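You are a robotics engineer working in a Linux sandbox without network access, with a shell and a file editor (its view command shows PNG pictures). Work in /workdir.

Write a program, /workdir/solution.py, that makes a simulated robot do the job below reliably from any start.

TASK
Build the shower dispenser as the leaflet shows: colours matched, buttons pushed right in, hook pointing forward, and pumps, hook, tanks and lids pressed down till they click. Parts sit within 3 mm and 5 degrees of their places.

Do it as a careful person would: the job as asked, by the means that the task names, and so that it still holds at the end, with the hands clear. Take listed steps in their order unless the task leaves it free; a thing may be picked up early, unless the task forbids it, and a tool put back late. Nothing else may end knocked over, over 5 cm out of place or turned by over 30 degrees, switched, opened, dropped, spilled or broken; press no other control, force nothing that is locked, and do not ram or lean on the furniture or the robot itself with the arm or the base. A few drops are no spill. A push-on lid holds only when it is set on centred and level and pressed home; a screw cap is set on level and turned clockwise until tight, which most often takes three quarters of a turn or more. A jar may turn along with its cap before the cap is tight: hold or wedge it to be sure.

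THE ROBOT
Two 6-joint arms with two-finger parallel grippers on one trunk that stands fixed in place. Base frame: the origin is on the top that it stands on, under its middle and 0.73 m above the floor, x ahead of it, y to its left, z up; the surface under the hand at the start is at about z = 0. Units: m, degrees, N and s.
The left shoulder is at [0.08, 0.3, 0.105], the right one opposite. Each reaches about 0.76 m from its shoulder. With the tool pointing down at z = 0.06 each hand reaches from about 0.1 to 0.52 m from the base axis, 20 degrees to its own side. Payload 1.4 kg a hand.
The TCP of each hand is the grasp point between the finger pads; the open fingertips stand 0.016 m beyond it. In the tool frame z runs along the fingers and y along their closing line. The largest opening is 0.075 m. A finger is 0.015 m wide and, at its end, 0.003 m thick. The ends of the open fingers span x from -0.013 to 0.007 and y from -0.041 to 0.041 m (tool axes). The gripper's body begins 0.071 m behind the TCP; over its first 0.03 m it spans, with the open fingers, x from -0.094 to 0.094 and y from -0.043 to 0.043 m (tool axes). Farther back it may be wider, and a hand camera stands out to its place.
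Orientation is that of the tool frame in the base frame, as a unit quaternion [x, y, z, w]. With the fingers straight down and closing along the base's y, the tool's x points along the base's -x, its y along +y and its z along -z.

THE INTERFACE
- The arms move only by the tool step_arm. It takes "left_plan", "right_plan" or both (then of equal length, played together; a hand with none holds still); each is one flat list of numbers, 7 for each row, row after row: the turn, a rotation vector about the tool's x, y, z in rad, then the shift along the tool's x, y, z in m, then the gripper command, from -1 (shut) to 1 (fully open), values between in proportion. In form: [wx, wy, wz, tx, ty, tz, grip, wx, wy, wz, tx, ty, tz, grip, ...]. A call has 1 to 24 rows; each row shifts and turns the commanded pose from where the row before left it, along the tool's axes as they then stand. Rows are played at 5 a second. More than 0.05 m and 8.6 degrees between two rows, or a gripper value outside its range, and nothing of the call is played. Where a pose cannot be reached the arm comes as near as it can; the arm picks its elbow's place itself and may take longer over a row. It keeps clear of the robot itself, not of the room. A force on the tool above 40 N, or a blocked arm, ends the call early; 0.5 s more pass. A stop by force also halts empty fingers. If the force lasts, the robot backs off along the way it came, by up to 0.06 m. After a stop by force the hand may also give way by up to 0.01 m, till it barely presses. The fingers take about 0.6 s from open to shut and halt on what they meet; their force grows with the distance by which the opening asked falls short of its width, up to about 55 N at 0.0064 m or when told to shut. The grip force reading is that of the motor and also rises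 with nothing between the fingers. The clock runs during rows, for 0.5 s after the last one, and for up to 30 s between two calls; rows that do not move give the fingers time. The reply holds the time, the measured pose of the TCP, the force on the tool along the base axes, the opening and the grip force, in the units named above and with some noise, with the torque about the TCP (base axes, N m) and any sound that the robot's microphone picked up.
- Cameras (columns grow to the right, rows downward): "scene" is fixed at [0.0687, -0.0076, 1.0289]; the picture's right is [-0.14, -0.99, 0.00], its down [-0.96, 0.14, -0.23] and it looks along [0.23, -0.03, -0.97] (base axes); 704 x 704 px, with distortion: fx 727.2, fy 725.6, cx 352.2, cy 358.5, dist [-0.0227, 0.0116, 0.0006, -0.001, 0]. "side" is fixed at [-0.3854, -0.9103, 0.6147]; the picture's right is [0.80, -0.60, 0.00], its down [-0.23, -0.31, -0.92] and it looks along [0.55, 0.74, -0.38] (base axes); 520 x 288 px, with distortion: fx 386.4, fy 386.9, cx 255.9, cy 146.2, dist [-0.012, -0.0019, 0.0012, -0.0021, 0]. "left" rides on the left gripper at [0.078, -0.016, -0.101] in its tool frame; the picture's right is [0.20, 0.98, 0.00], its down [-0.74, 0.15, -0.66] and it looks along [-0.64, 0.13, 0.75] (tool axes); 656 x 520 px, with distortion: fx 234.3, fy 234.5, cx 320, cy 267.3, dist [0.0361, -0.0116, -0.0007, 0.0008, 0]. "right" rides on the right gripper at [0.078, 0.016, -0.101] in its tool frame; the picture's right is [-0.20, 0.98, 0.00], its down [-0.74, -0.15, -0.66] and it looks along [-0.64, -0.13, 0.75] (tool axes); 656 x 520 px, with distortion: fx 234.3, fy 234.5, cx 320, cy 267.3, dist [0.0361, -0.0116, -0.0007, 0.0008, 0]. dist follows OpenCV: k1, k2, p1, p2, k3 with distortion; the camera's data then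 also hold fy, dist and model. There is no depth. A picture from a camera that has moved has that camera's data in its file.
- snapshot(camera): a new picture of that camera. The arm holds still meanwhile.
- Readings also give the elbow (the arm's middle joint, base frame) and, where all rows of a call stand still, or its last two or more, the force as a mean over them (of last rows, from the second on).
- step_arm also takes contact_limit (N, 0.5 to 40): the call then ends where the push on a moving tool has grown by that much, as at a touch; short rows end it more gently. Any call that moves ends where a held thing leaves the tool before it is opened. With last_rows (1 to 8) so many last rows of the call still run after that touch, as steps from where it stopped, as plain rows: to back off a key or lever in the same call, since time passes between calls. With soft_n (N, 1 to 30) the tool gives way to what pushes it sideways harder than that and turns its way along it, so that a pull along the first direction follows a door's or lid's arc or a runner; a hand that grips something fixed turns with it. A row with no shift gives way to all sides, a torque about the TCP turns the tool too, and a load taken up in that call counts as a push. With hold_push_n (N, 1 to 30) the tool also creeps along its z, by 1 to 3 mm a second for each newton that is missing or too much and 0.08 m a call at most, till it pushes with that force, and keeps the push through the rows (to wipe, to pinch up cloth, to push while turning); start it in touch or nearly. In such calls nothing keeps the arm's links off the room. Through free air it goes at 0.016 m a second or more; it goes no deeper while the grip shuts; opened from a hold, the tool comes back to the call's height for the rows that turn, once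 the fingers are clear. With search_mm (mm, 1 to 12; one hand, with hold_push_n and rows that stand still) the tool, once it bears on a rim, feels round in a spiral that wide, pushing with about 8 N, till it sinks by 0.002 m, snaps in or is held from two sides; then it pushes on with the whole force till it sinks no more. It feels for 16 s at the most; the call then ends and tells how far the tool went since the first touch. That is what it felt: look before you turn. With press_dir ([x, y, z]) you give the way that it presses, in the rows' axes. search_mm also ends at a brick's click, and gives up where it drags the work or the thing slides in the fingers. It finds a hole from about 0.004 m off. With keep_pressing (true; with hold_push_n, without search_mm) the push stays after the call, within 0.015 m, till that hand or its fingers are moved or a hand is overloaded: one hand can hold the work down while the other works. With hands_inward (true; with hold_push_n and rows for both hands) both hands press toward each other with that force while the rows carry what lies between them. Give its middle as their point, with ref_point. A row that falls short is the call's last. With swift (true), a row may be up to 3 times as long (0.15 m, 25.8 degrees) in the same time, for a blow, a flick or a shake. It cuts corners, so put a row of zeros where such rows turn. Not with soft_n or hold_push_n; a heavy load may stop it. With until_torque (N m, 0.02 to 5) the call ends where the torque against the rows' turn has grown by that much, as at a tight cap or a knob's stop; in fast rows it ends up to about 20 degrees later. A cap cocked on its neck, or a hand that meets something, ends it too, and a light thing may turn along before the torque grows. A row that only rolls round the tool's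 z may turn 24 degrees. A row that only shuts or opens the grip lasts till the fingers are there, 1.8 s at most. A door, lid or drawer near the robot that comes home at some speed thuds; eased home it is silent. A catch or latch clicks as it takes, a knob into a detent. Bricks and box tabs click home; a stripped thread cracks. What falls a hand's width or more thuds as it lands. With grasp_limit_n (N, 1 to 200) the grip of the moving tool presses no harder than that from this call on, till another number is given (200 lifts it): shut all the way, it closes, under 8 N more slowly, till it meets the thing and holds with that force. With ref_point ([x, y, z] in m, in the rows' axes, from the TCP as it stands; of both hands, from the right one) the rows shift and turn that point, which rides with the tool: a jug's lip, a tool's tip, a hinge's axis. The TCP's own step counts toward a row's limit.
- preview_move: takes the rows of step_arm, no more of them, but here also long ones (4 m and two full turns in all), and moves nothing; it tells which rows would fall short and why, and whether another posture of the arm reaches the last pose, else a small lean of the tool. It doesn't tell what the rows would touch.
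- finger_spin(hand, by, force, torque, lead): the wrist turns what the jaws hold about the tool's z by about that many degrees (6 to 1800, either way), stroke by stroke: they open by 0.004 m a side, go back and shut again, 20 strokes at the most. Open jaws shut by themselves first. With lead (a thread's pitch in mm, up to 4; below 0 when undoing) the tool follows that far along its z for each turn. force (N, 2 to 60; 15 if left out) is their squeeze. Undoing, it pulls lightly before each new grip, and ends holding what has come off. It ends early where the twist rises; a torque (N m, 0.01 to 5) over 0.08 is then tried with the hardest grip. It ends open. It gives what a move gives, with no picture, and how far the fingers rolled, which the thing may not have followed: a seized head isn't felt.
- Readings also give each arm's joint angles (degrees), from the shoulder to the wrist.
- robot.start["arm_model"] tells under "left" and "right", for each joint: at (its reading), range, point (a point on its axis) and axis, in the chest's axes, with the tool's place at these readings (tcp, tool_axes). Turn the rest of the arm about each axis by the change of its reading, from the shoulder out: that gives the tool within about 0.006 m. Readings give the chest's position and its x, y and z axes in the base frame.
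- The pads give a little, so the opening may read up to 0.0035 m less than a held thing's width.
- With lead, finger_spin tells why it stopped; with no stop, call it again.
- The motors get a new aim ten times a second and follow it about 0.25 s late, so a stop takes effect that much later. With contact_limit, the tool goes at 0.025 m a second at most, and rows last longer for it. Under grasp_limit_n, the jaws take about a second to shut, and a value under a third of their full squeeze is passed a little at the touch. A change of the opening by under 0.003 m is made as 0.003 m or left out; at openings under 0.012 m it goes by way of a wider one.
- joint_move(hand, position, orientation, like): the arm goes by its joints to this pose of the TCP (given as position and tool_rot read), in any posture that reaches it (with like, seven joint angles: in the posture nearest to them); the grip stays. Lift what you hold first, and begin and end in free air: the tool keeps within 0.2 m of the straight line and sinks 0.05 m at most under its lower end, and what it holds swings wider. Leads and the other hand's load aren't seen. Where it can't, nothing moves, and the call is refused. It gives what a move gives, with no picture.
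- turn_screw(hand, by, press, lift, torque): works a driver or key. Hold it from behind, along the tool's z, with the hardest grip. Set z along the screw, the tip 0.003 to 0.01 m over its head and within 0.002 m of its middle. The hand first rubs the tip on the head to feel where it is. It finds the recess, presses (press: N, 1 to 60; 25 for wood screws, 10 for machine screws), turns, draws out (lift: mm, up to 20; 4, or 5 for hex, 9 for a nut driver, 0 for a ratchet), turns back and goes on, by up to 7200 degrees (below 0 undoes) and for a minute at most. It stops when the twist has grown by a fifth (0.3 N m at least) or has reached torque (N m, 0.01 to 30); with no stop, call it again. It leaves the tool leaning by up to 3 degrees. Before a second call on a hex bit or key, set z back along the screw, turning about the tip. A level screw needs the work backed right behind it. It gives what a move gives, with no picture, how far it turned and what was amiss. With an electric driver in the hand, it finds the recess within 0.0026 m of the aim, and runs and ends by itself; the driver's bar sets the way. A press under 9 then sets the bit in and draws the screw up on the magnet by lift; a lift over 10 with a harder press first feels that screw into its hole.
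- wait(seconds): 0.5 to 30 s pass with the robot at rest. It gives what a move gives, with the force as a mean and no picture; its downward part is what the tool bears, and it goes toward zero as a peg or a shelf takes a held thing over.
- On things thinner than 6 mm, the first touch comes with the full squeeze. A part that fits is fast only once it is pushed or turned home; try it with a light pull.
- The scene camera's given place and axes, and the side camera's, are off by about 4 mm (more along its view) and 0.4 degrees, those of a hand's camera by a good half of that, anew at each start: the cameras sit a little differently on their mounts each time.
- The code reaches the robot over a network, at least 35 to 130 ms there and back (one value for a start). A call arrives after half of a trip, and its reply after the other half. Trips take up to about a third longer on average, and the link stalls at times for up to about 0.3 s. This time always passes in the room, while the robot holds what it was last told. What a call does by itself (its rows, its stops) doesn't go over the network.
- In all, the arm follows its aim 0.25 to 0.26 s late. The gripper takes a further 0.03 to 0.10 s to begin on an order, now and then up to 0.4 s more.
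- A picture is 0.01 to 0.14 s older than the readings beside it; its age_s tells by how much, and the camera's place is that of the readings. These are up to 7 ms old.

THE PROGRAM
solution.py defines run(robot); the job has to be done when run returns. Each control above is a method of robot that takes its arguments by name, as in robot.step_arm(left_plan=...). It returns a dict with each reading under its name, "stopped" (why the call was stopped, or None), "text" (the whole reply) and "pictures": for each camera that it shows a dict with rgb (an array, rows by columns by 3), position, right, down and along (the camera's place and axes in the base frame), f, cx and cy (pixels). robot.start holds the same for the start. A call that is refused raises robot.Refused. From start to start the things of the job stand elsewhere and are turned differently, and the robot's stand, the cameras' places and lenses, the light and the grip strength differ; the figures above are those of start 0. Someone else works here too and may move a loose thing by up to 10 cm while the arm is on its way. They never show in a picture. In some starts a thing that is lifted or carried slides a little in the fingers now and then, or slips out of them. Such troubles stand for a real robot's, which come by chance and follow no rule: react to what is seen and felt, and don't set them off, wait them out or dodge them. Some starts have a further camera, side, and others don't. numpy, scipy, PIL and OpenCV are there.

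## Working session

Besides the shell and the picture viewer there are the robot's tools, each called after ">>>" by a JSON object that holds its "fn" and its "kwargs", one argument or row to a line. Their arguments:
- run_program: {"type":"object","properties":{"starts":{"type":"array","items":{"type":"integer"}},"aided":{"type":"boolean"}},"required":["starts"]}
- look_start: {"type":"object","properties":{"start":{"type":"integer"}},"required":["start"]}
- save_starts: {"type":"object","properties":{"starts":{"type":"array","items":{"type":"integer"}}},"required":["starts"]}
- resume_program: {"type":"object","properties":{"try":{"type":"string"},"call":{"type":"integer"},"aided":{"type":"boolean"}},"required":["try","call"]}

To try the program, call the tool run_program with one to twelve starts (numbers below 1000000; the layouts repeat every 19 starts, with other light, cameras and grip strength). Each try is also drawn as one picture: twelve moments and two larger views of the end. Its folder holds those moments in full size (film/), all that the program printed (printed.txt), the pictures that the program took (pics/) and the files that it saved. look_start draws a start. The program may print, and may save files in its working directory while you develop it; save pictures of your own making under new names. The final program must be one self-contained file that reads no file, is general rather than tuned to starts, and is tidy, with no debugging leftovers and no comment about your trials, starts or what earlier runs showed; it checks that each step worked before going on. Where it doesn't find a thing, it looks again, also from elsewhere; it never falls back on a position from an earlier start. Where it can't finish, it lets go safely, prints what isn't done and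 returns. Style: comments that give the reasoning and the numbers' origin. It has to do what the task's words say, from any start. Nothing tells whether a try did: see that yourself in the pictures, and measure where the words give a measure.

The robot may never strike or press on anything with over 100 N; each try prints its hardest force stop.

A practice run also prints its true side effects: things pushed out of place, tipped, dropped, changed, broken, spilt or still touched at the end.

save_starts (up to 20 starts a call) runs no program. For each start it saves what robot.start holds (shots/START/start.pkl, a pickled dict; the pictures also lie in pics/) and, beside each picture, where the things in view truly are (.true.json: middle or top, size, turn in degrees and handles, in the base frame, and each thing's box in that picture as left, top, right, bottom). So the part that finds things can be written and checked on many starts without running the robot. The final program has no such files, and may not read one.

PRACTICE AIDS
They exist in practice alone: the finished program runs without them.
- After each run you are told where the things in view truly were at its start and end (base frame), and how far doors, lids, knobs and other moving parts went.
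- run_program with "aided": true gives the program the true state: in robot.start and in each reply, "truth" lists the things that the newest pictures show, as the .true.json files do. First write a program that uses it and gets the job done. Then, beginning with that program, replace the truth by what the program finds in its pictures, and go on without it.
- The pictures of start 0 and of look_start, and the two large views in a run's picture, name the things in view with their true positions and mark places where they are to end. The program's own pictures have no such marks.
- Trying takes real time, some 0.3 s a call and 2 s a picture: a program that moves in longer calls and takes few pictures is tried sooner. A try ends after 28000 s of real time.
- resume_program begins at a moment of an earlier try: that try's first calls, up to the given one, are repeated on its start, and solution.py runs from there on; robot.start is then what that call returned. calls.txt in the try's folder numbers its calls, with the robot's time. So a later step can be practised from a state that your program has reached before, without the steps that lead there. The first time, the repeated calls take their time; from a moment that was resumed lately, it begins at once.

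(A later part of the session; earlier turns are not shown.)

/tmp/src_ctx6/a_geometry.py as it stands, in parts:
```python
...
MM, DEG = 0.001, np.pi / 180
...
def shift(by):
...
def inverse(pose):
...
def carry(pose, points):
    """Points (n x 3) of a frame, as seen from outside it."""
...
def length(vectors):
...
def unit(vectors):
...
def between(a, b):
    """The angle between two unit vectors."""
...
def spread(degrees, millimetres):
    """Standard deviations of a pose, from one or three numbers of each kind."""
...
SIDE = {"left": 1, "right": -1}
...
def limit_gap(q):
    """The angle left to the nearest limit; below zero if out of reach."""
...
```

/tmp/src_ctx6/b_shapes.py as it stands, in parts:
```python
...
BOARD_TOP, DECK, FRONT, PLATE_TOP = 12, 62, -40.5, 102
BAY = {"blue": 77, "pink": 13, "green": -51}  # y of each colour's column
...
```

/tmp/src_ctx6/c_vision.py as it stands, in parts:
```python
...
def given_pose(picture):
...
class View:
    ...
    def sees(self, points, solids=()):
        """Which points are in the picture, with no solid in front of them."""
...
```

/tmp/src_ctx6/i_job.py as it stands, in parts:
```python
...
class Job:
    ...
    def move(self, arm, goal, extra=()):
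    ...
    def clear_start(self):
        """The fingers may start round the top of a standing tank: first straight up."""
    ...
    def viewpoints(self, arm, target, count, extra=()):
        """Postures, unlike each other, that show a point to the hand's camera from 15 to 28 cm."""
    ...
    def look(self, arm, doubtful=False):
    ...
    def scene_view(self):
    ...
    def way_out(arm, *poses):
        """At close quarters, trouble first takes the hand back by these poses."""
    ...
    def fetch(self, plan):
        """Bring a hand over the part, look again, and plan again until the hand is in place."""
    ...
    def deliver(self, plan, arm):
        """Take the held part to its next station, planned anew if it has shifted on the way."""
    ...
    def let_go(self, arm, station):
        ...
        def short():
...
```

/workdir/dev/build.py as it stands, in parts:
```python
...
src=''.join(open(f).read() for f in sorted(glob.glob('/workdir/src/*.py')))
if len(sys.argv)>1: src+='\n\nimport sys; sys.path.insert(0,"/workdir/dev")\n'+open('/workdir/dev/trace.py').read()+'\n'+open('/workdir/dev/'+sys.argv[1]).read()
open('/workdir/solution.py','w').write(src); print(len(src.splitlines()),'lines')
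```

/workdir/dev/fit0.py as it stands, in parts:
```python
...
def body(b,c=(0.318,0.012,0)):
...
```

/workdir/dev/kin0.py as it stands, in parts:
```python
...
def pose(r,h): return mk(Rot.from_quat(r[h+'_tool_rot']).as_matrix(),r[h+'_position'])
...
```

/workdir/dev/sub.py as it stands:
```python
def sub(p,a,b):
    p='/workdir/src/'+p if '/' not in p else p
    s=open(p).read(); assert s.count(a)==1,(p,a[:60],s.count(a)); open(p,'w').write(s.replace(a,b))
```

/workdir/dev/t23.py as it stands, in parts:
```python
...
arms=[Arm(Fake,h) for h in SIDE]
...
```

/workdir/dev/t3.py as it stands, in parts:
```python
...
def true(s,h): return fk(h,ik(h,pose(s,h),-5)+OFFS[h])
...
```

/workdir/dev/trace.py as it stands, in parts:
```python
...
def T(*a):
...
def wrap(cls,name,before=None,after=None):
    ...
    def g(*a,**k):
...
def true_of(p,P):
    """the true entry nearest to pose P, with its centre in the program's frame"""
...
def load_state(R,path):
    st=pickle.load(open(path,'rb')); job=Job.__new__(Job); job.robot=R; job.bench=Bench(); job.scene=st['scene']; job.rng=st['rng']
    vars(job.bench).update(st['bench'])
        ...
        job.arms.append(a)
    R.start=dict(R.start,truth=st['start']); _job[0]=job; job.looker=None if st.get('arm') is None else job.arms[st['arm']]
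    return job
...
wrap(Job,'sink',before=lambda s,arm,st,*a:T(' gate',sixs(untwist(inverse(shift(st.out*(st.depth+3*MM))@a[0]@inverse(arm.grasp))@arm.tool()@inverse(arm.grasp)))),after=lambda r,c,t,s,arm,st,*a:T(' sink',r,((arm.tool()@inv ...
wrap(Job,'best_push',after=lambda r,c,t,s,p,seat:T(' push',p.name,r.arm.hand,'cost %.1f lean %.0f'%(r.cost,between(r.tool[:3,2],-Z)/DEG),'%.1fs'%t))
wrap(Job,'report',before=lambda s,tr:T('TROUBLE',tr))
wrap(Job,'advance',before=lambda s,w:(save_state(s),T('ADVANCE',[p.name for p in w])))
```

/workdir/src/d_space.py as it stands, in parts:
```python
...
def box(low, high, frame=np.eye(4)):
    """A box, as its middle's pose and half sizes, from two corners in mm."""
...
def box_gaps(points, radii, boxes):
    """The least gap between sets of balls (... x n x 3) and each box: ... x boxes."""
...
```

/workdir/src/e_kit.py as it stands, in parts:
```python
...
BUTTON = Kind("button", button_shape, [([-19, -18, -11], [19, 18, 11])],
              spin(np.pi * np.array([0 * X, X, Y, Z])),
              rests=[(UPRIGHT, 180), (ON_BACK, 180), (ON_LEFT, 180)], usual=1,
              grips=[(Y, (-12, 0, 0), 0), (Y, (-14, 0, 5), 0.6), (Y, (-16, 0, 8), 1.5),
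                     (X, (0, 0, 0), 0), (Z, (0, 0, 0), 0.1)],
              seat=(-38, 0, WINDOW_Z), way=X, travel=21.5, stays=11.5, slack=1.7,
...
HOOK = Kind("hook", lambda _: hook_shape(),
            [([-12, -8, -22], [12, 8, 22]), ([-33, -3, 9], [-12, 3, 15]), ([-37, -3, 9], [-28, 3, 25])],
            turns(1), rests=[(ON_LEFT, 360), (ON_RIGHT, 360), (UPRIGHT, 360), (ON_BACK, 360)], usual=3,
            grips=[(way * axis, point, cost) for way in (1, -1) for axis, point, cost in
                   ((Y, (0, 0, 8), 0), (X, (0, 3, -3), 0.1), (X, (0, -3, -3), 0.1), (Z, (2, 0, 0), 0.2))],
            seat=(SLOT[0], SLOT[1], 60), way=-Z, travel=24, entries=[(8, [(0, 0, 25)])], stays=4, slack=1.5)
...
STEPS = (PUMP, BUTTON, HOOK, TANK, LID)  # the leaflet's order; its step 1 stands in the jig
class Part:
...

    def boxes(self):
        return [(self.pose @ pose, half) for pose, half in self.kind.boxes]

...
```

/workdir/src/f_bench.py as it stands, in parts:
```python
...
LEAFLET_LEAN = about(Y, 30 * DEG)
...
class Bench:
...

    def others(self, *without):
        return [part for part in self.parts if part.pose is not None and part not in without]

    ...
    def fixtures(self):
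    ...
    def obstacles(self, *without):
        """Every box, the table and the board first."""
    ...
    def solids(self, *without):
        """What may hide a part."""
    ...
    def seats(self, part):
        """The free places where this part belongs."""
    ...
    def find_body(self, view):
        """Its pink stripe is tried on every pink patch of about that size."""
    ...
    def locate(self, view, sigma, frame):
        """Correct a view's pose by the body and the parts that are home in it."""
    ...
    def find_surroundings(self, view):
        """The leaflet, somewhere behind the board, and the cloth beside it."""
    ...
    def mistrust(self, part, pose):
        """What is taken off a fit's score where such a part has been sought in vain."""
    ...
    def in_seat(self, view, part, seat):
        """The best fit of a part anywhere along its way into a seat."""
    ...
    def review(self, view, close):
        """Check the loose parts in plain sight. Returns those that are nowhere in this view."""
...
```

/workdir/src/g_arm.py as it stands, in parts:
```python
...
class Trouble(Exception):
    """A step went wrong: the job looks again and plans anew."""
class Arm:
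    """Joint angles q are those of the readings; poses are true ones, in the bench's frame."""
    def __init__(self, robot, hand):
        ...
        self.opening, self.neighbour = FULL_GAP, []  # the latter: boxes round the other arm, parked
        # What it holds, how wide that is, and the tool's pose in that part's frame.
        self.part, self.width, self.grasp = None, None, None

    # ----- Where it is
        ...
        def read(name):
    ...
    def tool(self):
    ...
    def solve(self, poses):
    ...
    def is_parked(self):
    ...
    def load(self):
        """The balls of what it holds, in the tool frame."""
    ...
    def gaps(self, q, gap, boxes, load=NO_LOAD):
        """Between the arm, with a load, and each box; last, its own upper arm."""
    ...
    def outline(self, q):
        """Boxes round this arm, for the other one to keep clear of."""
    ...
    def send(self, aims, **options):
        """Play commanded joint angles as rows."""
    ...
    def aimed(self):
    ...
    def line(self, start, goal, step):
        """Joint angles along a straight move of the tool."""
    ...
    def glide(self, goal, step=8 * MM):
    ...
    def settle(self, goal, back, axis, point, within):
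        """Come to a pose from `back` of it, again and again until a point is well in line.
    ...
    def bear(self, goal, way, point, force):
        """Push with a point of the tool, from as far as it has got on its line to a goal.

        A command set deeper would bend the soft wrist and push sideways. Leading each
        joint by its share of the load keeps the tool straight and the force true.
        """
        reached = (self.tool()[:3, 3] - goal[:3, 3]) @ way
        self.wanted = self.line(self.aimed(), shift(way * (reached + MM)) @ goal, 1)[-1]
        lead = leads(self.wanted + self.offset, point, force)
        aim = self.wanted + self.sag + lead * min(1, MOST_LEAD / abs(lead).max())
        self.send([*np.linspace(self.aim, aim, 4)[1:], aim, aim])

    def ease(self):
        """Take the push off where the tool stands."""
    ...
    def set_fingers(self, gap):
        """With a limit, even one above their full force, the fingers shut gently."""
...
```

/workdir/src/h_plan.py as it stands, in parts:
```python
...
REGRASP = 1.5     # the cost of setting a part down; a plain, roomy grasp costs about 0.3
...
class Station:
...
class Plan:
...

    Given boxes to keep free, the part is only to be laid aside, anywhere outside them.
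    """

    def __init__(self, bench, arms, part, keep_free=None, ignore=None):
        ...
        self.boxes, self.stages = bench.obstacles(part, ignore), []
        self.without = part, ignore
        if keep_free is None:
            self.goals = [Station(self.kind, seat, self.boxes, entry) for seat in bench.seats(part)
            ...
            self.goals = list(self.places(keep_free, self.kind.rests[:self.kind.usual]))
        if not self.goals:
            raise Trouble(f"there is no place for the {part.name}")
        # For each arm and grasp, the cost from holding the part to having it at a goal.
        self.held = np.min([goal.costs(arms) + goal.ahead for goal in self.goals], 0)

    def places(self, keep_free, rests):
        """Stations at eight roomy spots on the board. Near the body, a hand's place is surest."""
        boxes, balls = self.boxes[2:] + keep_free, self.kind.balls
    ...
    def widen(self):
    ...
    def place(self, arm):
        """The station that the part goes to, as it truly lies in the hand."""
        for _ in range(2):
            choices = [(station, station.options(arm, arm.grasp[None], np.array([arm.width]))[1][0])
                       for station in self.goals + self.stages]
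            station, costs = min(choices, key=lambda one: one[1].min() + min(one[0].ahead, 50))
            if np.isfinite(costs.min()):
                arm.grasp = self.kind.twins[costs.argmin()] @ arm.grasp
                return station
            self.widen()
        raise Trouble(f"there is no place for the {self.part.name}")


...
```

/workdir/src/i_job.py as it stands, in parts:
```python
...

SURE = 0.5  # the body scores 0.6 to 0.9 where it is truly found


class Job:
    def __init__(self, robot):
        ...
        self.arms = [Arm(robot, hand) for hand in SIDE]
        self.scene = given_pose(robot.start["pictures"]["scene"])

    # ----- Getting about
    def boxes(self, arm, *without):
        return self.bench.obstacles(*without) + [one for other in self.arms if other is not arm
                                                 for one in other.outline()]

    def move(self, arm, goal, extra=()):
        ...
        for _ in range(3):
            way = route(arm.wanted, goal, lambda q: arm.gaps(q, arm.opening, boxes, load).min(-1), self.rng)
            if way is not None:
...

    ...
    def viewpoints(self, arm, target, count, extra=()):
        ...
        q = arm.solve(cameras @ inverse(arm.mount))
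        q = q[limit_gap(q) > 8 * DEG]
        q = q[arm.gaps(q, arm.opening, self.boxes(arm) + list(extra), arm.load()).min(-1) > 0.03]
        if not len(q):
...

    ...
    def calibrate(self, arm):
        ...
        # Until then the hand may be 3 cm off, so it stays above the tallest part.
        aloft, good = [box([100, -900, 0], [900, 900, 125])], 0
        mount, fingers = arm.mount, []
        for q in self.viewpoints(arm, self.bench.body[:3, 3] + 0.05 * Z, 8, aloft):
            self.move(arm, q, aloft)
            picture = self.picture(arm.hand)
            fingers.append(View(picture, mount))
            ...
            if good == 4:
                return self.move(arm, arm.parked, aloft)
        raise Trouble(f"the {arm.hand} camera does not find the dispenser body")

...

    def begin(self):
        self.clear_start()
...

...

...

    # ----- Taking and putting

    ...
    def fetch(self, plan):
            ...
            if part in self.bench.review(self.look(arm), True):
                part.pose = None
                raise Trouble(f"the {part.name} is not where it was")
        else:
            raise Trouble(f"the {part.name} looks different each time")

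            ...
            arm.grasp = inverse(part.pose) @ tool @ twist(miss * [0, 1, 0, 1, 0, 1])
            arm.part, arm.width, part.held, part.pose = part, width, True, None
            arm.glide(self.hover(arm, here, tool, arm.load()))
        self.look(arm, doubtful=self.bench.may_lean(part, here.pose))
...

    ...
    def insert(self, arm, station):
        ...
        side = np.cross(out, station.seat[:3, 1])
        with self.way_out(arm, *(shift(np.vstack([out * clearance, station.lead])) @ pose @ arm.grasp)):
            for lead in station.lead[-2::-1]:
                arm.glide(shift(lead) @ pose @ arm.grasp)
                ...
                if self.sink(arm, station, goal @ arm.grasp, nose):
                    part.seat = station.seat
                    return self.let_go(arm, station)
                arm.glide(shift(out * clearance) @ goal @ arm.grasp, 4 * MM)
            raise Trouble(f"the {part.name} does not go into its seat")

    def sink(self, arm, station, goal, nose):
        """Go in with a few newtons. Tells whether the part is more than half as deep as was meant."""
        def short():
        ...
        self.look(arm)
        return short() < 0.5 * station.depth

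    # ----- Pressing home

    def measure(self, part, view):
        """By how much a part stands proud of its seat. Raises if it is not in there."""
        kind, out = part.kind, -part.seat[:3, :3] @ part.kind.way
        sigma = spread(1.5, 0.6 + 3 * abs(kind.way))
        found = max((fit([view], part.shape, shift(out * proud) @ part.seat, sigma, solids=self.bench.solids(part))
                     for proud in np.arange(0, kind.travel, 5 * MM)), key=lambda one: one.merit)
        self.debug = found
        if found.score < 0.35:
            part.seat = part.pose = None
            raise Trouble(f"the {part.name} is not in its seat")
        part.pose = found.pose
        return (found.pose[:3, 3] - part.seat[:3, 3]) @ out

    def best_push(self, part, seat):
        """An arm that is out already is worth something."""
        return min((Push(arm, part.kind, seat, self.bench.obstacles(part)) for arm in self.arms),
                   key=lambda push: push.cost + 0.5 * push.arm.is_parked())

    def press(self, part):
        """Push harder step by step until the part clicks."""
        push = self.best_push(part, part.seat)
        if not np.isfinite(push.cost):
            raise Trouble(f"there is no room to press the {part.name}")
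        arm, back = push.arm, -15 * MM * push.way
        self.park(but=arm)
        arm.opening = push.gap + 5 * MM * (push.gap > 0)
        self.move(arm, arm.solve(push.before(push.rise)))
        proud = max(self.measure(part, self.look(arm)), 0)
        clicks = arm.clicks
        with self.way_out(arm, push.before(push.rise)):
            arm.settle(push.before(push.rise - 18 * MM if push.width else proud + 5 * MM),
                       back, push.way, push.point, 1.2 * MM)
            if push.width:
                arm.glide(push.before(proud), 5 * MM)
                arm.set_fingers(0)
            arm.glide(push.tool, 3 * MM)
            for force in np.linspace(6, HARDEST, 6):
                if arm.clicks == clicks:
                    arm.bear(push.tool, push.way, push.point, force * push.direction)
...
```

```bash
cd /workdir/dev; python3 - <<'E'
from sub import sub
import re
sub('h_plan.py','''        if not self.goals:
            raise Trouble(f"there is no place for the {part.name}")
        # For each arm and grasp, the cost from holding the part to having it at a goal.
        self.held = np.min([goal.costs(arms) + goal.ahead for goal in self.goals], 0)
''','''        # For each arm and grasp, the cost from holding the part to having it at a goal.
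        self.held = np.full((len(arms), len(self.kind.grasps)), np.inf)
        for goal in self.goals:
            self.held = np.minimum(self.held, goal.costs(arms) + goal.ahead)
''')
sub('h_plan.py','''        self.without = part, ignore
''','''        self.keep_free, self.without = keep_free, (part, ignore)
''')
sub('h_plan.py','''    Given boxes to keep free, the part is only to be laid aside, anywhere outside them.
''','''    Given boxes to keep free, the part is only to be laid aside, anywhere outside them.
    Given another part to ignore, the plan is for when that one has gone.
''')
sub('h_plan.py','''        """The station that the part goes to, as it truly lies in the hand."""
        for _ in range(2):
            choices = [(station, station.options(arm, arm.grasp[None], np.array([arm.width]))[1][0])
                       for station in self.goals + self.stages]
            station, costs = min(choices, key=lambda one: one[1].min() + min(one[0].ahead, 50))
            if np.isfinite(costs.min()):
                arm.grasp = self.kind.twins[costs.argmin()] @ arm.grasp
                return station
            self.widen()
        raise Trouble(f"there is no place for the {self.part.name}")
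''','''        """The station that the part goes to, as it truly lies in the hand; at worst, back."""
        for _ in range(2):
            stations = self.goals + self.stages
            costs = np.array([station.options(arm, arm.grasp[None], np.array([arm.width]))[1][0]
                              + min(station.ahead, 50) for station in stations])
            if np.isfinite(costs).any():
                number, twin = np.unravel_index(costs.argmin(), costs.shape)
                arm.grasp = self.kind.twins[twin] @ arm.grasp
                return stations[number]
            self.widen()
        return Station(self.kind, arm.taken_at @ inverse(arm.grasp), self.boxes)
''')
sub('g_arm.py','''        # What it holds, how wide that is, and the tool's pose in that part's frame.
        self.part, self.width, self.grasp = None, None, None
''','''        # What it holds, how wide that is, the tool's pose in that part's frame, and where it took it.
        self.part = self.width = self.grasp = self.taken_at = None
''')
sub('i_job.py','''SURE = 0.5  # the body scores 0.6 to 0.9 where it is truly found
''','''SURE = 0.5  # the body scores 0.6 to 0.9 where it is truly found
ALOFT = [box([100, -900, 0], [900, 900, 125])]  # kept clear while tall parts may stand anywhere
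''')
sub('i_job.py','''        self.scene = given_pose(robot.start["pictures"]["scene"])
''','''        for arm, other in zip(self.arms, self.arms[::-1]):
            arm.neighbour = other.outline(other.parked)
        self.scene = given_pose(robot.start["pictures"]["scene"])
        self.searches = self.setbacks = 0
''')
sub('i_job.py','for one in other.outline()]','for one in other.outline(other.q)]')
sub('i_job.py','arm.gaps(q, arm.opening, boxes, load).min(-1), self.rng)','arm.gaps(q, arm.opening, boxes, load), self.rng)')
sub('i_job.py','''        q = q[limit_gap(q) > 8 * DEG]
''','''        in_sight = box_gaps(np.linspace(eye, target, 20, axis=1), 0, self.bench.fixtures()).min(-1) > 0
        q = q[in_sight & (limit_gap(q) > 8 * DEG)]
''')
sub('i_job.py','''        aloft, good = [box([100, -900, 0], [900, 900, 125])], 0
        mount, fingers = arm.mount, []
        for q in self.viewpoints(arm, self.bench.body[:3, 3] + 0.05 * Z, 8, aloft):
            self.move(arm, q, aloft)
''','''        mount, fingers, good = arm.mount, [], 0
        for q in self.viewpoints(arm, self.bench.body[:3, 3] + (DECK + 1) * MM * Z, 8, ALOFT):
            self.move(arm, q, ALOFT)
''')
sub('i_job.py','return self.move(arm, arm.parked, aloft)','return self.move(arm, arm.parked, ALOFT)')
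s=open('/workdir/src/i_job.py').read()
a=s.index('    def begin(self):'); b=s.index('    # ----- Taking and putting')
s=s[:a]+'''    def find_bench(self):
        view = self.scene_view()
        if not self.bench.find_body(view):
            raise Trouble("the dispenser body is not to be seen")
        # The body, standing level on the table, fixes the frame that all else is measured in.
        found = self.bench.locate(view, spread(0.5, [5, 5, 8]), view.pose)
        self.scene = view.pose = self.bench.body @ inverse(found.pose) @ view.pose
        self.bench.find_surroundings(view)

    def park(self, but=None):
        for arm in self.arms:
            if arm is not but and not arm.is_parked():
                self.move(arm, arm.parked)

    def survey(self):
        self.park()
        view = self.scene_view()
        self.bench.review(view, False)
        return view

    def look_at(self, spot, number=1, extra=()):
        """The view from one of a spot's viewpoints, with the nearer hand that has any."""
        for arm in sorted(self.arms, key=lambda arm: length(arm.stand - spot)):
            self.park(but=arm)
            for q in self.viewpoints(arm, spot, number, extra)[-1:]:
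                self.move(arm, q, extra)
                yield self.look(arm)
                return

    def search(self, wanted):
        """Seek parts with the hands' cameras, each time from other sides."""
        bench, scene = self.bench, self.survey()
        self.searches += 1
        for part in wanted:  # one that has been handled may have dropped into its seat
            for seat in bench.seats(part) if part.attempts and part.pose is None else []:
                face = seat[:3, 3] - 1.1 * seat[:3, :3] @ part.kind.nose
                for view in self.look_at(face, 1 + self.searches % 3):
                    found = bench.in_seat(view, part, seat)
                    if found.score - bench.mistrust(part, seat) > 0.35 and found.count > 12:
                        part.seat, part.pose = seat, found.pose
        # The board is gone over in ten fields, first those that the scene camera sees least of.
        fields = carry(bench.body, np.mgrid[-80:66:145, -300:301:150, 25:26].reshape(3, -1).T * MM)
        around = np.mgrid[-70:71:14, -70:71:14, 0:1].reshape(3, -1).T * MM
        for field in sorted(fields, key=lambda field: scene.sees(field + around, bench.solids()).mean()):
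            if any(part.pose is None for part in wanted):
                for view in self.look_at(field, self.searches, ALOFT):
                    bench.review(view, True)

    def lose(self, part, why):
        self.bench.ghosts.append((part.kind, part.pose[:3, 3]))
        part.pose = part.seat = None
        raise Trouble(f"the {part.name} {why}")

'''+s[b:]
a=s.index('    # ----- Pressing home')
s=s[:a]+'''    # ----- Pressing home

    def measure(self, part, view):
        """By how much a part stands proud of its seat."""
        found = self.bench.in_seat(view, part, part.seat)
        self.debug = found
        if found.score > 0.3:
            part.pose = found.pose
        elif found.count > 12 and part.kind is not HOOK:  # that one is too faint to be sure of
            self.lose(part, "is not in its seat")
        return (part.seat[:3, 3] - part.pose[:3, 3]) @ part.seat[:3, :3] @ part.kind.way

    def best_push(self, part):
        """An arm that is out already is worth something."""
        return min((Push(arm, part.kind, part.seat, self.bench.obstacles(part)) for arm in self.arms),
                   key=lambda push: push.cost + 0.5 * push.arm.is_parked())

    def press(self, part):
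        """Look how a part sits, and push it in harder step by step until it clicks."""
        push = self.best_push(part)
        if not np.isfinite(push.cost):
            raise Trouble(f"there is no room to press the {part.name}")
        arm, slides = push.arm, part.kind is BUTTON
        self.park(but=arm)
        arm.opening = push.gap + 5 * MM * (push.gap > 0)
        self.move(arm, arm.solve(push.before(push.rise)))
        proud = max(self.measure(part, self.look(arm)), 0)
        # A button has no catch: it is home if it is seen there after a push. The camera
        # errs by about 1 mm, so the more pushes there were, the more is put down to that.
        if part.presses >= (1 if slides else 3) and proud < min(1 + part.presses / 2, 2.8) * MM:
            if not slides:
                print(f"The {part.name} is down, but no click was heard.")
            return part.arrive()
        part.presses += 1
        # The robot stops at a reading of 40 N, to which some 46 N are commanded.
        forces = LIGHT * np.linspace(0.6, min(part.presses, 3), 2) if slides else (10, 18, 25, 31, 37, 43, 49)
        clicks = arm.clicks
        try:
            with self.way_out(arm, push.before(push.rise)):
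                arm.settle(push.before(push.rise - 18 * MM if push.width else proud + 5 * MM),
                           -15 * MM * push.way, push.way, push.point, 1.2 * MM)
                if push.width:
                    arm.glide(push.before(proud), 5 * MM)
                    arm.set_fingers(0)
                    if arm.gap < push.width - 6 * MM:
                        self.lose(part, "is not felt in its seat")
                arm.glide(push.tool, 3 * MM)
                for force in forces:
                    if arm.clicks == clicks:
                        beyond = arm.bear(push.tool, push.way, push.point, force * push.direction)
                        if beyond > (6 + force / 4) * MM:  # the arm flexes by 0.12 mm for each newton
                            self.lose(part, "is not felt in its seat")
                arm.ease()
                if push.width:
                    arm.set_fingers(push.gap)
                arm.glide(push.before(push.rise), 6 * MM)
        finally:
            if arm.clicks > clicks and part.seat is not None and not slides:
                part.arrive()

    def inspect(self):
        """The later work may have jolted a button, as nothing holds them in."""
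        for view in self.look_at(carry(self.bench.body, np.array([[-60, BAY["pink"], 50]]) * MM)[0]):
            for part in self.bench.of(BUTTON):
                part.home, part.presses = False, 0
                if self.measure(part, view) < 1.8 * MM:
                    part.arrive()

    # ----- The order of work

    def unblock(self, plan, cost):
        """The plan itself, or one to lay aside a neighbour first, if that comes cheaper."""
        part, choices = plan.part, [(min(cost, 99) + plan.part.attempts, plan)]
        places = np.array([part.pose] + self.bench.seats(part))[:, :3, 3] * [1, 1, 0]
        keep_free = [box([-100, -100, 0], [100, 100, 100], shift(place)) for place in places]
        keep_free.append(box([-140, -110, 0], [0, 130, 100], self.bench.body))  # the way to the windows
        for other in self.bench.others(part):
            distance = length(places - other.pose[:3, 3] * [1, 1, 0]).min()
            if other.seat is None and distance < 0.15:
                eased = min(Plan(self.bench, self.arms, part, ignore=other).pick()[0], 50 + 100 * distance)
                if eased + REGRASP < cost:
                    aside = Plan(self.bench, self.arms, other, keep_free)
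                    choices.append((eased + REGRASP + aside.pick()[0], aside))
        return min(choices, key=lambda choice: choice[0])[1]

    def advance(self, waiting):
        """Bring one of the parts of the present step nearer to being home."""
        for part in waiting:
            if part.seat is not None:
                part.attempts += 1
                return self.press(part)
        self.survey()
        plans = [Plan(self.bench, self.arms, part) for part in waiting if part.pose is not None]
        if not plans:
            self.search(waiting)
            if all(part.pose is None for part in waiting):
                raise Trouble(f"the {waiting[0].name} is not to be found")
            return
        cost, plan = min(((plan.pick()[0], plan) for plan in plans), key=lambda one: one[0] + one[1].part.attempts)
        plan.part.attempts += 1
        if cost + plan.part.attempts > 4 * REGRASP + 1:
            plan = self.unblock(plan, cost)
        for _ in range(4):
            if self.deliver(plan, self.fetch(plan)) in plan.goals:
                break
            plan = Plan(self.bench, self.arms, plan.part, plan.keep_free)

    def recover(self):
        """Empty the hands: what has slipped out is looked for anew, what is held is laid down."""
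        for arm in self.arms:
            part = arm.part
            if part is not None and arm.gap < arm.width - 6 * MM:
                arm.part, part.held = None, False
            elif part is not None:
                self.look(arm)
                self.deliver(Plan(self.bench, self.arms, part, keep_free=[]), arm)

    def attempt(self, step, *arguments):
        """Tells whether a step went well. After many setbacks the job is given up."""
        try:
            self.recover()
            step(*arguments)
            return True
        except (Trouble, self.robot.Refused) as trouble:
            self.report(trouble)
            self.setbacks += 1
            if self.setbacks > 12:
                raise Trouble("there were too many setbacks") from trouble
            return False

    def persist(self, step, *arguments):
        while not self.attempt(step, *arguments):
            pass

    def build(self, kind):
        while waiting := [part for part in self.bench.of(kind) if not part.home]:
            if min(part.attempts for part in waiting) > 15:
                raise Trouble(f"the {waiting[0].name} does not go home")
            self.attempt(self.advance, waiting)

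    def begin(self):
        self.clear_start()
        self.persist(self.find_bench)
        for arm in self.arms:
            self.persist(self.calibrate, arm)
        self.attempt(self.search, self.bench.parts)  # what is not known cannot be steered clear of

    def work(self):
        self.begin()
        for kind in STEPS:
            self.build(kind)
        self.attempt(self.inspect)
        self.build(BUTTON)

    def finish(self):
        """Lay down what is still held, take the hands clear, and tell how the work stands."""
        for step in (self.recover, self.recover, self.park, self.park) if self.bench.body is not None else ():
            with contextlib.suppress(Trouble, self.robot.Refused):
                step()
        undone = [part.name for kind in STEPS for part in self.bench.of(kind) if not part.home]
        print(f"Not done: {', '.join(undone)}." if undone else "The dispenser is built.")

    def report(self, trouble):
        print(f"Setback: {trouble}.")


def run(robot):
    job = Job(robot)
    try:
        job.work()
    except Trouble as trouble:
        print(f"Stopped, as {trouble}.")
    finally:
        job.finish()
'''
open('/workdir/src/i_job.py','w').write(s)
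sub('i_job.py','''                part.pose = None
                raise Trouble(f"the {part.name} is not where it was")
''','''                self.lose(part, "is not where it was")
''')
sub('i_job.py','''            arm.part, arm.width, part.held, part.pose = part, width, True, None
''','''            arm.part, arm.width, arm.taken_at, part.held, part.pose = part, width, tool, True, None
''')
sub('i_job.py','''        with self.way_out(arm, *(shift(np.vstack([out * clearance, station.lead])) @ pose @ arm.grasp)):
''','''        clicks = arm.clicks
        with self.way_out(arm, *(shift(np.vstack([out * clearance, station.lead])) @ pose @ arm.grasp)):
''')
sub('i_job.py','''                    part.seat = station.seat
                    return self.let_go(arm, station)
''','''                    part.seat, part.presses = station.seat, 0
                    self.let_go(arm, station)
                    if arm.clicks > clicks and kind is not BUTTON:
                        part.arrive()
                    return
''')
sub('i_job.py','''        """Go in with a few newtons. Tells whether the part is more than half as deep as was meant."""''','''        """Go in with a few newtons. Tells whether the part is deep enough to stay."""''')
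sub('i_job.py','return short() < 0.5 * station.depth','return station.depth - short() > kind.stays')
sub('g_arm.py','''        joint by its share of the load keeps the tool straight and the force true.
        """
        reached = (self.tool()[:3, 3] - goal[:3, 3]) @ way
        self.wanted = self.line(self.aimed(), shift(way * (reached + MM)) @ goal, 1)[-1]
''','''        joint by its share of the load keeps the tool straight and the force true.
        Returns how far beyond the goal the tool has got.
        """
        def beyond():
            return (self.tool()[:3, 3] - goal[:3, 3]) @ way

        self.wanted = self.line(self.aimed(), shift(way * (beyond() + MM)) @ goal, 1)[-1]
''')
sub('g_arm.py','''        self.send([*np.linspace(self.aim, aim, 4)[1:], aim, aim])
''','''        self.send([*np.linspace(self.aim, aim, 4)[1:], aim, aim])
        return beyond()
''')
sub('e_kit.py','''    def boxes(self):
''','''    def arrive(self):
        self.home, self.pose = True, self.seat

    def boxes(self):
''')
sub('f_bench.py','''    def others(self, *without):''','''    def of(self, kind):
        return [part for part in self.parts if part.kind is kind]

    def others(self, *without):''')
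sub('/workdir/dev/trace.py',"after=lambda r,c,t,s,p,seat:T(' push'","after=lambda r,c,t,s,p:T(' push'")
sub('/workdir/dev/trace.py',"wrap(Job,'report'","""wrap(Job,'look_at',before=lambda s,spot,*a:T(' look_at',np.round(carry(inverse(s.bench.body),spot[None])[0]/MM)))
wrap(Job,'unblock',after=lambda r,c,t,s,plan,cost:T(' unblock',plan.part.name,'->',r.part.name,'%.1fs'%t))
wrap(Part,'arrive',after=lambda r,c,t,s:T('HOME',s.name,true_of(s,s.pose)))
wrap(Job,'report'""")
sub('/workdir/dev/trace.py',"job.rng=st['rng']","job.rng=st['rng']; job.searches=job.setbacks=0")
sub('/workdir/dev/trace.py',"    R.start=dict(R.start,truth","    for a,o in zip(job.arms,job.arms[::-1]): a.neighbour=o.outline(o.parked)\n    R.start=dict(R.start,truth")
E
cat t23.py; cat load.py
```

```text
from det import *
class Fake:
    start=pickle.load(open('../shots/0/start.pkl','rb'))
arms=[Arm(Fake,h) for h in SIDE]
print({k.name:len(k.grasps) for k in STEPS})
for a in sys.argv[1:]:
    fn='/tmp/bench_%s.pkl'%a.split('/')[-1]
    v,b,T,s=setup(a)
    if os.path.exists(fn):
        for p,P in zip(b.parts,pickle.load(open(fn,'rb'))): p.pose=P
    else: b.find_parts(v); pickle.dump([p.pose for p in b.parts],open(fn,'wb'))
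    print(a,b.body[:2,3])
    for kind in STEPS:
        for p in sorted([p for p in b.parts if p.kind is kind],key=lambda p:p.colour!='pink'):
            o=[]; t=time.time()
            for it in range(4):
                if p.pose is None: o.append('missing'); break
                plan=Plan(b,arms,p); c,arm,tool,j,here=plan.pick()
                if not np.isfinite(c): o.append('NOWAY'); break
                arm.grasp,arm.width=kind.grasps[j],kind.widths[j]; st=plan.place(arm); pose=st.pose; t2=pose@arm.grasp
                o.append('%.1f %s w%.0f lean %.0f->%.0f%s'%(c,arm.hand[0],arm.width*1e3,np.arccos(-tool[2,2])/DEG,np.arccos(-t2[2,2])/DEG,'xy'[int(abs(t2[1,1])>.7)]+' d%.0f'%(st.depth/MM)+' ray %.0f'%(between(unit((t2@arm.mount)[:3,3]-pose[:3,3]),st.out)/DEG) if st.seat is not None else ' stage(%.2f %.2f up%s)'%(*pose[:2,3],np.rint(pose[2,:3]).astype(int))))
                p.pose=pose
                if st.seat is not None: break
            seat=st.seat if st.seat is not None and o[-1][0] not in 'mN' else b.seats(p)[0]
            p.pose=p.seat=seat
            pr=[Push(arm,kind,seat,b.obstacles(p)) for arm in arms]
            print('  %-13s'%p.name,' | '.join(o),'   press',' '.join('%.1f/%.0f'%(x.cost,between(x.tool[:3,2],-Z)/DEG) for x in pr),'%.1fs'%(time.time()-t))
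import glob,os,pickle,json,time,sys
_src=''.join(open(f).read() for f in sorted(glob.glob('/workdir/src/*.py')))
open('/tmp/core_%d.py'%os.getuid(),'w').write(_src)
exec(compile(_src,'/tmp/core_%d.py'%os.getuid(),'exec'))
from mont import mont
np.set_printoptions(suppress=True,linewidth=170,precision=2)
def read_pose(r,h): return rigid(Rotation.from_quat(r[h+'_tool_rot']).as_matrix(),r[h+'_position'])
def overlay(view,items,s=2,crop=None,solids=(),gamma=0.8):
    im=cv2.resize((255*(view.rgb/255)**gamma).astype(np.uint8),None,fx=s,fy=s,interpolation=cv2.INTER_CUBIC); U=[]
    for k,(sh,T) in enumerate(items):
        _,_,px,_=view.edges(sh,T,solids); U.append(px)
        for u in px: cv2.circle(im,tuple(np.round(((u+.5)*s-.5)*16).astype(int)),14,(255,0,0) if k==0 else (255,255,0),-1,cv2.LINE_AA,4)
    if crop and len(U[0]):
        c=(U[0].min(0)+U[0].max(0))/2*s; x,y=np.clip(c-crop/2,0,np.array(im.shape[1::-1])-crop).astype(int); im=im[y:y+crop,x:x+crop]
    return im
def sixs(v): return '['+' '.join('%6.2f'%a for a in np.r_[v[:3]/DEG,v[3:]/MM])+']'
```

```bash
cd /workdir/dev; python3 - <<'E'
from sub import sub
sub('i_job.py','''                for view in self.look_at(face, 1 + self.searches % 3):
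''','''                there = [(seat @ pose, half) for pose, half in part.kind.boxes]
                for view in self.look_at(face, self.searches, ALOFT + there):
''')
sub('/workdir/dev/t23.py',"print({k.name","for a,o in zip(arms,arms[::-1]): a.neighbour=o.outline(o.parked)\nprint({k.name")
sub('/workdir/dev/t23.py',"arm.grasp,arm.width=kind.grasps[j],kind.widths[j];","arm.grasp,arm.width,arm.taken_at=kind.grasps[j],kind.widths[j],tool;")
E
export OMP_NUM_THREADS=1 OPENBLAS_NUM_THREADS=1; (python3 t23.py ../runs/015_start16 > /tmp/o1 2>&1 &  python3 t23.py ../runs/015_start9 > /tmp/o2 2>&1; wait); cat /tmp/o1 /tmp/o2
```

```text
{'pump': 42, 'button': 144, 'hook': 214, 'tank': 127, 'lid': 36}
../runs/015_start16 [ 0.32 -0.19]
  pump          4.3 r w24 lean 0->0 stage(0.22 -0.19 up[-1  0  0]) | 1.8 r w24 lean 50->40y d10 ray 8    press 28.4/55 0.8/10 1.5s
  pump          3.8 r w24 lean 0->0 stage(0.21 -0.10 up[-1  0  0]) | 1.6 r w24 lean 50->40y d10 ray 8    press 3.9/20 1.1/10 1.3s
  pump          2.3 r w24 lean 40->50y d10 ray 16    press 10.1/25 0.8/10 0.2s
  pink button   2.0 l w36 lean 40->40y d19 ray 16    press 1.0/55 1.1/50 0.2s
  blue button   1.9 r w36 lean 34->40y d19 ray 16    press 0.9/50 0.9/55 0.2s
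  green button  10.4 r w36 lean 10->10y d14 ray 43    press 1.4/50 1.8/35 1.6s
  hook          4.9 r w24 lean 40->50 stage(0.23 -0.47 up[0 0 1]) | 1.1 r w16 lean 10->10y d8 ray 44    press 49.9/55 0.7/10 1.9s
  pink tank     3.4 l w54 lean 20->20 stage(0.23 -0.01 up[-1  0  0]) | 1.3 r w54 lean 40->50x d16 ray 13    press 47.3/50 1.4/20 1.2s
  blue tank     4.0 r w54 lean 22->20 stage(0.32 0.01 up[-1  0  0]) | 1.8 l w54 lean 50->40x d16 ray 63    press 19.8/40 1.8/20 1.2s
  green tank    NOWAY    press inf/60 4.4/20 1.1s
  pink lid      2.0 r w54 lean 8->30y d4 ray 63    press 17.9/55 1.3/20 0.1s
  blue lid      1.4 r w54 lean 30->30x d4 ray 8    press 10.3/30 1.5/20 0.1s
  green lid     2.8 r w54 lean 20->20y d4 ray 54    press 34.6/55 1.4/20 0.2s
{'pump': 42, 'button': 144, 'hook': 214, 'tank': 127, 'lid': 36}
../runs/015_start9 [0.27 0.06]
  pump          3.8 l w24 lean 20->20 stage(0.17 0.06 up[-1  0  0]) | 1.7 r w24 lean 50->40y d10 ray 8    press 1.5/15 1.7/10 1.2s
  pump          4.1 l w46 lean 0->0 stage(0.17 0.06 up[-1  0  0]) | 1.7 l w24 lean 50->40y d10 ray 8    press 1.0/15 2.6/15 1.3s
  pump          5.8 l w24 lean 18->10 stage(0.17 0.20 up[-1  0  0]) | 1.8 r w24 lean 50->40y d10 ray 8    press 0.7/10 3.8/20 1.3s
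  pink button   4.9 l w38 lean 20->20 stage(0.17 0.06 up[0 0 1]) | 1.9 r w36 lean 40->40y d19 ray 16    press 1.0/50 1.0/50 1.7s
  blue button   2.0 l w36 lean 40->40y d19 ray 16    press 1.1/50 1.0/50 0.2s
  green button  NOWAY    press 1.1/40 1.1/40 1.6s
  hook          7.0 r w24 lean 10->10 stage(0.17 -0.10 up[ 0 -1  0]) | 4.6 r w24 lean 50->40 stage(0.17 -0.10 up[0 0 1]) | 1.2 r w16 lean 10->10y d8 ray 44    press 2.0/15 1.2/10 4.0s
  pink tank     missing    press 1.4/20 3.8/20 0.0s
  blue tank     1.0 l w54 lean 43->50x d16 ray 13    press 1.5/20 9.2/30 0.0s
  green tank    4.5 l w54 lean 30->30 stage(0.27 -0.14 up[-1  0  0]) | 1.9 r w54 lean 40->50x d16 ray 73    press 1.9/20 2.2/20 1.2s
  pink lid      1.7 r w54 lean 22->40y d4 ray 8    press 1.4/20 3.3/25 0.1s
  blue lid      1.6 l w54 lean 30->30x d4 ray 8    press 1.3/20 9.9/40 0.1s
  green lid     2.1 r w54 lean 30->30x d4 ray 63    press 1.9/20 2.2/20 0.1s
```

```bash
cd /workdir/dev; cat > t37.py <<'E'
from det import *
class Fake:
    start=pickle.load(open('../shots/0/start.pkl','rb'))
arms=[Arm(Fake,h) for h in SIDE]
for a,o in zip(arms,arms[::-1]): a.neighbour=o.outline(o.parked)
kind=globals()[sys.argv[1]]
for bx,by in [(0.268,0.062),(0.318,0.062),(0.318,0.012),(0.318,-0.038),(0.318,-0.088),(0.318,-0.138),(0.318,-0.188)]:
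    b=Bench(); b.body=shift([bx,by,0]); b.leaflet=b.body@shift(0.178*X)@LEAFLET_LEAN
    for k in STEPS[:STEPS.index(kind)+(len(sys.argv)>2)]:
        for p in b.of(k): p.seat=p.pose=b.seats(p)[0]
    for p in b.of(kind):
      o=[]
      for arm in arms:
        best=(np.inf,)
        for e in range(len(kind.entries)):
            st=Station(kind,b.seats(p)[0],b.obstacles(p),e)
            tools,c=st.options(arm,kind.grasps,kind.widths); c=c+st.ahead+kind.costs[:,None]; k=np.unravel_index(c.argmin(),c.shape); t=tools[k]
            if c[k]<best[0]:
                q=arm.solve(shift(st.lead[-1])@t); g=arm.gaps(q,0.043,st.boxes)
                best=c[k],'%s %.1f e%d n%d z%s x%s ray %.0f lim %.0f own %.0f'%(arm.hand[0],c[k],e,np.isfinite(c).sum(),np.round(t[:3,2],1),np.round(t[:3,0],1),between(unit((t@arm.mount)[:3,3]-st.pose[:3,3]),st.out)/DEG,limit_gap(q)/DEG,g[-1]/MM)
        o+=best[1:]
      print(bx,by,p.colour,' | '.join(o))
E
python3 t37.py BUTTON | sed 's/  */ /g'; python3 t37.py TANK | sed 's/  */ /g' | tail -9
```

```text
0.268 0.062 blue l 1.5 e0 n23 z[ 0.8 0. -0.6] x[-0.6 0. -0.8] ray 7 lim 19 own 49 | r 1.5 e0 n30 z[ 0.8 0. -0.6] x[-0.6 0. -0.8] ray 7 lim 20 own 200
0.268 0.062 pink l 4.1 e0 n12 z[ 0.5 -0. -0.9] x[0.9 0. 0.5] ray 90 lim 30 own 109 | r 1.4 e0 n24 z[ 0.8 0. -0.6] x[-0.6 0. -0.8] ray 7 lim 28 own 207
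0.268 0.062 green l 4.4 e0 n10 z[ 0.3 -0. -0.9] x[0.9 0. 0.3] ray 100 lim 24 own 178 | r 4.4 e0 n11 z[ 0.3 -0. -0.9] x[0.9 0. 0.3] ray 100 lim 25 own 192
0.318 0.062 blue l 1.5 e0 n17 z[ 0.8 0. -0.6] x[-0.6 0. -0.8] ray 7 lim 22 own 70 | r 1.4 e0 n29 z[ 0.8 0. -0.6] x[-0.6 0. -0.8] ray 7 lim 28 own 209
0.318 0.062 pink l 1.4 e0 n19 z[ 0.8 0. -0.6] x[-0.6 0. -0.8] ray 7 lim 30 own 132 | r 1.4 e0 n26 z[ 0.8 0. -0.6] x[-0.6 0. -0.8] ray 7 lim 29 own 216
0.318 0.062 green l 1.4 e0 n23 z[ 0.8 0. -0.6] x[-0.6 0. -0.8] ray 7 lim 30 own 193 | r 1.4 e0 n23 z[ 0.8 0. -0.6] x[-0.6 0. -0.8] ray 7 lim 29 own 202
0.318 0.012 blue l 1.4 e0 n17 z[ 0.8 0. -0.6] x[-0.6 0. -0.8] ray 7 lim 31 own 119 | r 1.4 e0 n26 z[ 0.8 0. -0.6] x[-0.6 0. -0.8] ray 7 lim 29 own 215
0.318 0.012 pink l 1.4 e0 n23 z[ 0.8 0. -0.6] x[-0.6 0. -0.8] ray 7 lim 30 own 179 | r 1.4 e0 n24 z[ 0.8 0. -0.6] x[-0.6 0. -0.8] ray 7 lim 29 own 207
0.318 0.012 green l 1.4 e0 n26 z[ 0.8 0. -0.6] x[-0.6 0. -0.8] ray 7 lim 29 own 211 | r 1.4 e0 n20 z[ 0.8 0. -0.6] x[-0.6 0. -0.8] ray 7 lim 30 own 166
0.318 -0.038 blue l 1.4 e0 n20 z[ 0.8 0. -0.6] x[-0.6 0. -0.8] ray 7 lim 30 own 166 | r 1.4 e0 n26 z[ 0.8 0. -0.6] x[-0.6 0. -0.8] ray 7 lim 29 own 211
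0.318 -0.038 pink l 1.4 e0 n24 z[ 0.8 0. -0.6] x[-0.6 0. -0.8] ray 7 lim 29 own 207 | r 1.4 e0 n23 z[ 0.8 0. -0.6] x[-0.6 0. -0.8] ray 7 lim 30 own 179
0.318 -0.038 green l 1.4 e0 n26 z[ 0.8 0. -0.6] x[-0.6 0. -0.8] ray 7 lim 29 own 215 | r 1.4 e0 n17 z[ 0.8 0. -0.6] x[-0.6 0. -0.8] ray 7 lim 31 own 119
0.318 -0.088 blue l 1.4 e0 n23 z[ 0.8 0. -0.6] x[-0.6 0. -0.8] ray 7 lim 29 own 202 | r 1.4 e0 n23 z[ 0.8 0. -0.6] x[-0.6 0. -0.8] ray 7 lim 30 own 193
0.318 -0.088 pink l 1.4 e0 n26 z[ 0.8 0. -0.6] x[-0.6 0. -0.8] ray 7 lim 29 own 216 | r 1.4 e0 n19 z[ 0.8 0. -0.6] x[-0.6 0. -0.8] ray 7 lim 30 own 132
0.318 -0.088 green l 1.4 e0 n29 z[ 0.8 0. -0.6] x[-0.6 0. -0.8] ray 7 lim 28 own 209 | r 1.5 e0 n17 z[ 0.8 0. -0.6] x[-0.6 0. -0.8] ray 7 lim 22 own 70
0.318 -0.138 blue l 1.4 e0 n26 z[ 0.8 0. -0.6] x[-0.6 0. -0.8] ray 7 lim 29 own 215 | r 1.4 e0 n20 z[ 0.8 0. -0.6] x[-0.6 0. -0.8] ray 7 lim 30 own 146
0.318 -0.138 pink l 1.4 e0 n30 z[ 0.8 0. -0.6] x[-0.6 0. -0.8] ray 7 lim 29 own 211 | r 1.4 e0 n17 z[ 0.8 0. -0.6] x[-0.6 0. -0.8] ray 7 lim 24 own 83
0.318 -0.138 green l 2.3 e0 n3 z[ 0.6 0. -0.8] x[-0.8 0. -0.6] ray 15 lim 6 own 201 | r 2.1 e0 n11 z[ 0.8 0. -0.6] x[-0.6 0. -0.8] ray 7 lim 13 own 22
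0.318 -0.188 blue l 1.4 e0 n27 z[ 0.8 0. -0.6] x[-0.6 0. -0.8] ray 7 lim 29 own 213 | r 1.4 e0 n17 z[ 0.8 0. -0.6] x[-0.6 0. -0.8] ray 7 lim 27 own 97
0.318 -0.188 pink l 1.6 e0 n18 z[ 0.6 0. -0.8] x[-0.8 0. -0.6] ray 15 lim 15 own 202 | r 1.7 e0 n12 z[ 0.8 0. -0.6] x[-0.6 0. -0.8] ray 7 lim 15 own 34
0.318 -0.188 green r 10.3 e2 n1 z[ 0.2 0. -1. ] x[-1. 0. -0.2] ray 43 lim 26 own 31
0.318 -0.088 blue l 0.8 e0 n34 z[ 0. -0.5 -0.9] x[ 0. 0.9 -0.5] ray 54 lim 26 own 168 | r 0.8 e0 n32 z[ 0. 0.5 -0.9] x[-0. -0.9 -0.5] ray 55 lim 26 own 160
0.318 -0.088 pink l 0.9 e0 n41 z[ 0. -0.5 -0.9] x[ 0. 0.9 -0.5] ray 54 lim 25 own 180 | r 0.7 e0 n33 z[ 0.5 -0. -0.9] x[-0.9 0. -0.5] ray 55 lim 19 own 176
0.318 -0.088 green l 0.8 e0 n27 z[ 0.6 -0. -0.8] x[ 0.8 -0. 0.6] ray 7 lim 14 own 195 | r 0.5 e0 n50 z[ 0. 0.6 -0.8] x[0. 0.8 0.6] ray 6 lim 17 own 112
0.318 -0.138 blue l 0.9 e0 n43 z[ 0. -0.5 -0.9] x[ 0. 0.9 -0.5] ray 54 lim 26 own 179 | r 0.8 e0 n32 z[ 0.5 -0. -0.9] x[-0.9 0. -0.5] ray 55 lim 18 own 183
0.318 -0.138 pink l 0.8 e0 n33 z[ 0.6 -0. -0.8] x[ 0.8 -0. 0.6] ray 7 lim 16 own 197 | r 0.5 e0 n43 z[ 0. 0.6 -0.8] x[0. 0.8 0.6] ray 6 lim 18 own 115
0.318 -0.138 green l 1.3 e0 n5 z[ 0. -0.8 -0.6] x[ 0. 0.6 -0.8] ray 72 lim 43 own 230 | r 0.7 e0 n43 z[ 0.3 -0. -0.9] x[-0.9 0. -0.3] ray 46 lim 15 own 101
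0.318 -0.188 blue l 0.9 e0 n39 z[ 0.6 -0. -0.8] x[ 0.8 -0. 0.6] ray 7 lim 18 own 198 | r 0.6 e0 n42 z[ 0. 0.6 -0.8] x[0. 0.8 0.6] ray 6 lim 13 own 119
0.318 -0.188 pink l 1.3 e0 n8 z[ 0. -0.8 -0.6] x[ 0. 0.6 -0.8] ray 72 lim 47 own 230 | r 0.7 e0 n46 z[ 0.3 -0. -0.9] x[-0.9 0. -0.3] ray 46 lim 15 own 109
0.318 -0.188 green l 1.7 e0 n3 z[ 0. -0.9 -0.5] x[ 0. 0.5 -0.9] ray 81 lim 46 own 240 | r 0.6 e0 n23 z[ 0.3 -0. -0.9] x[-0.9 0. -0.3] ray 46 lim 15 own 75
```

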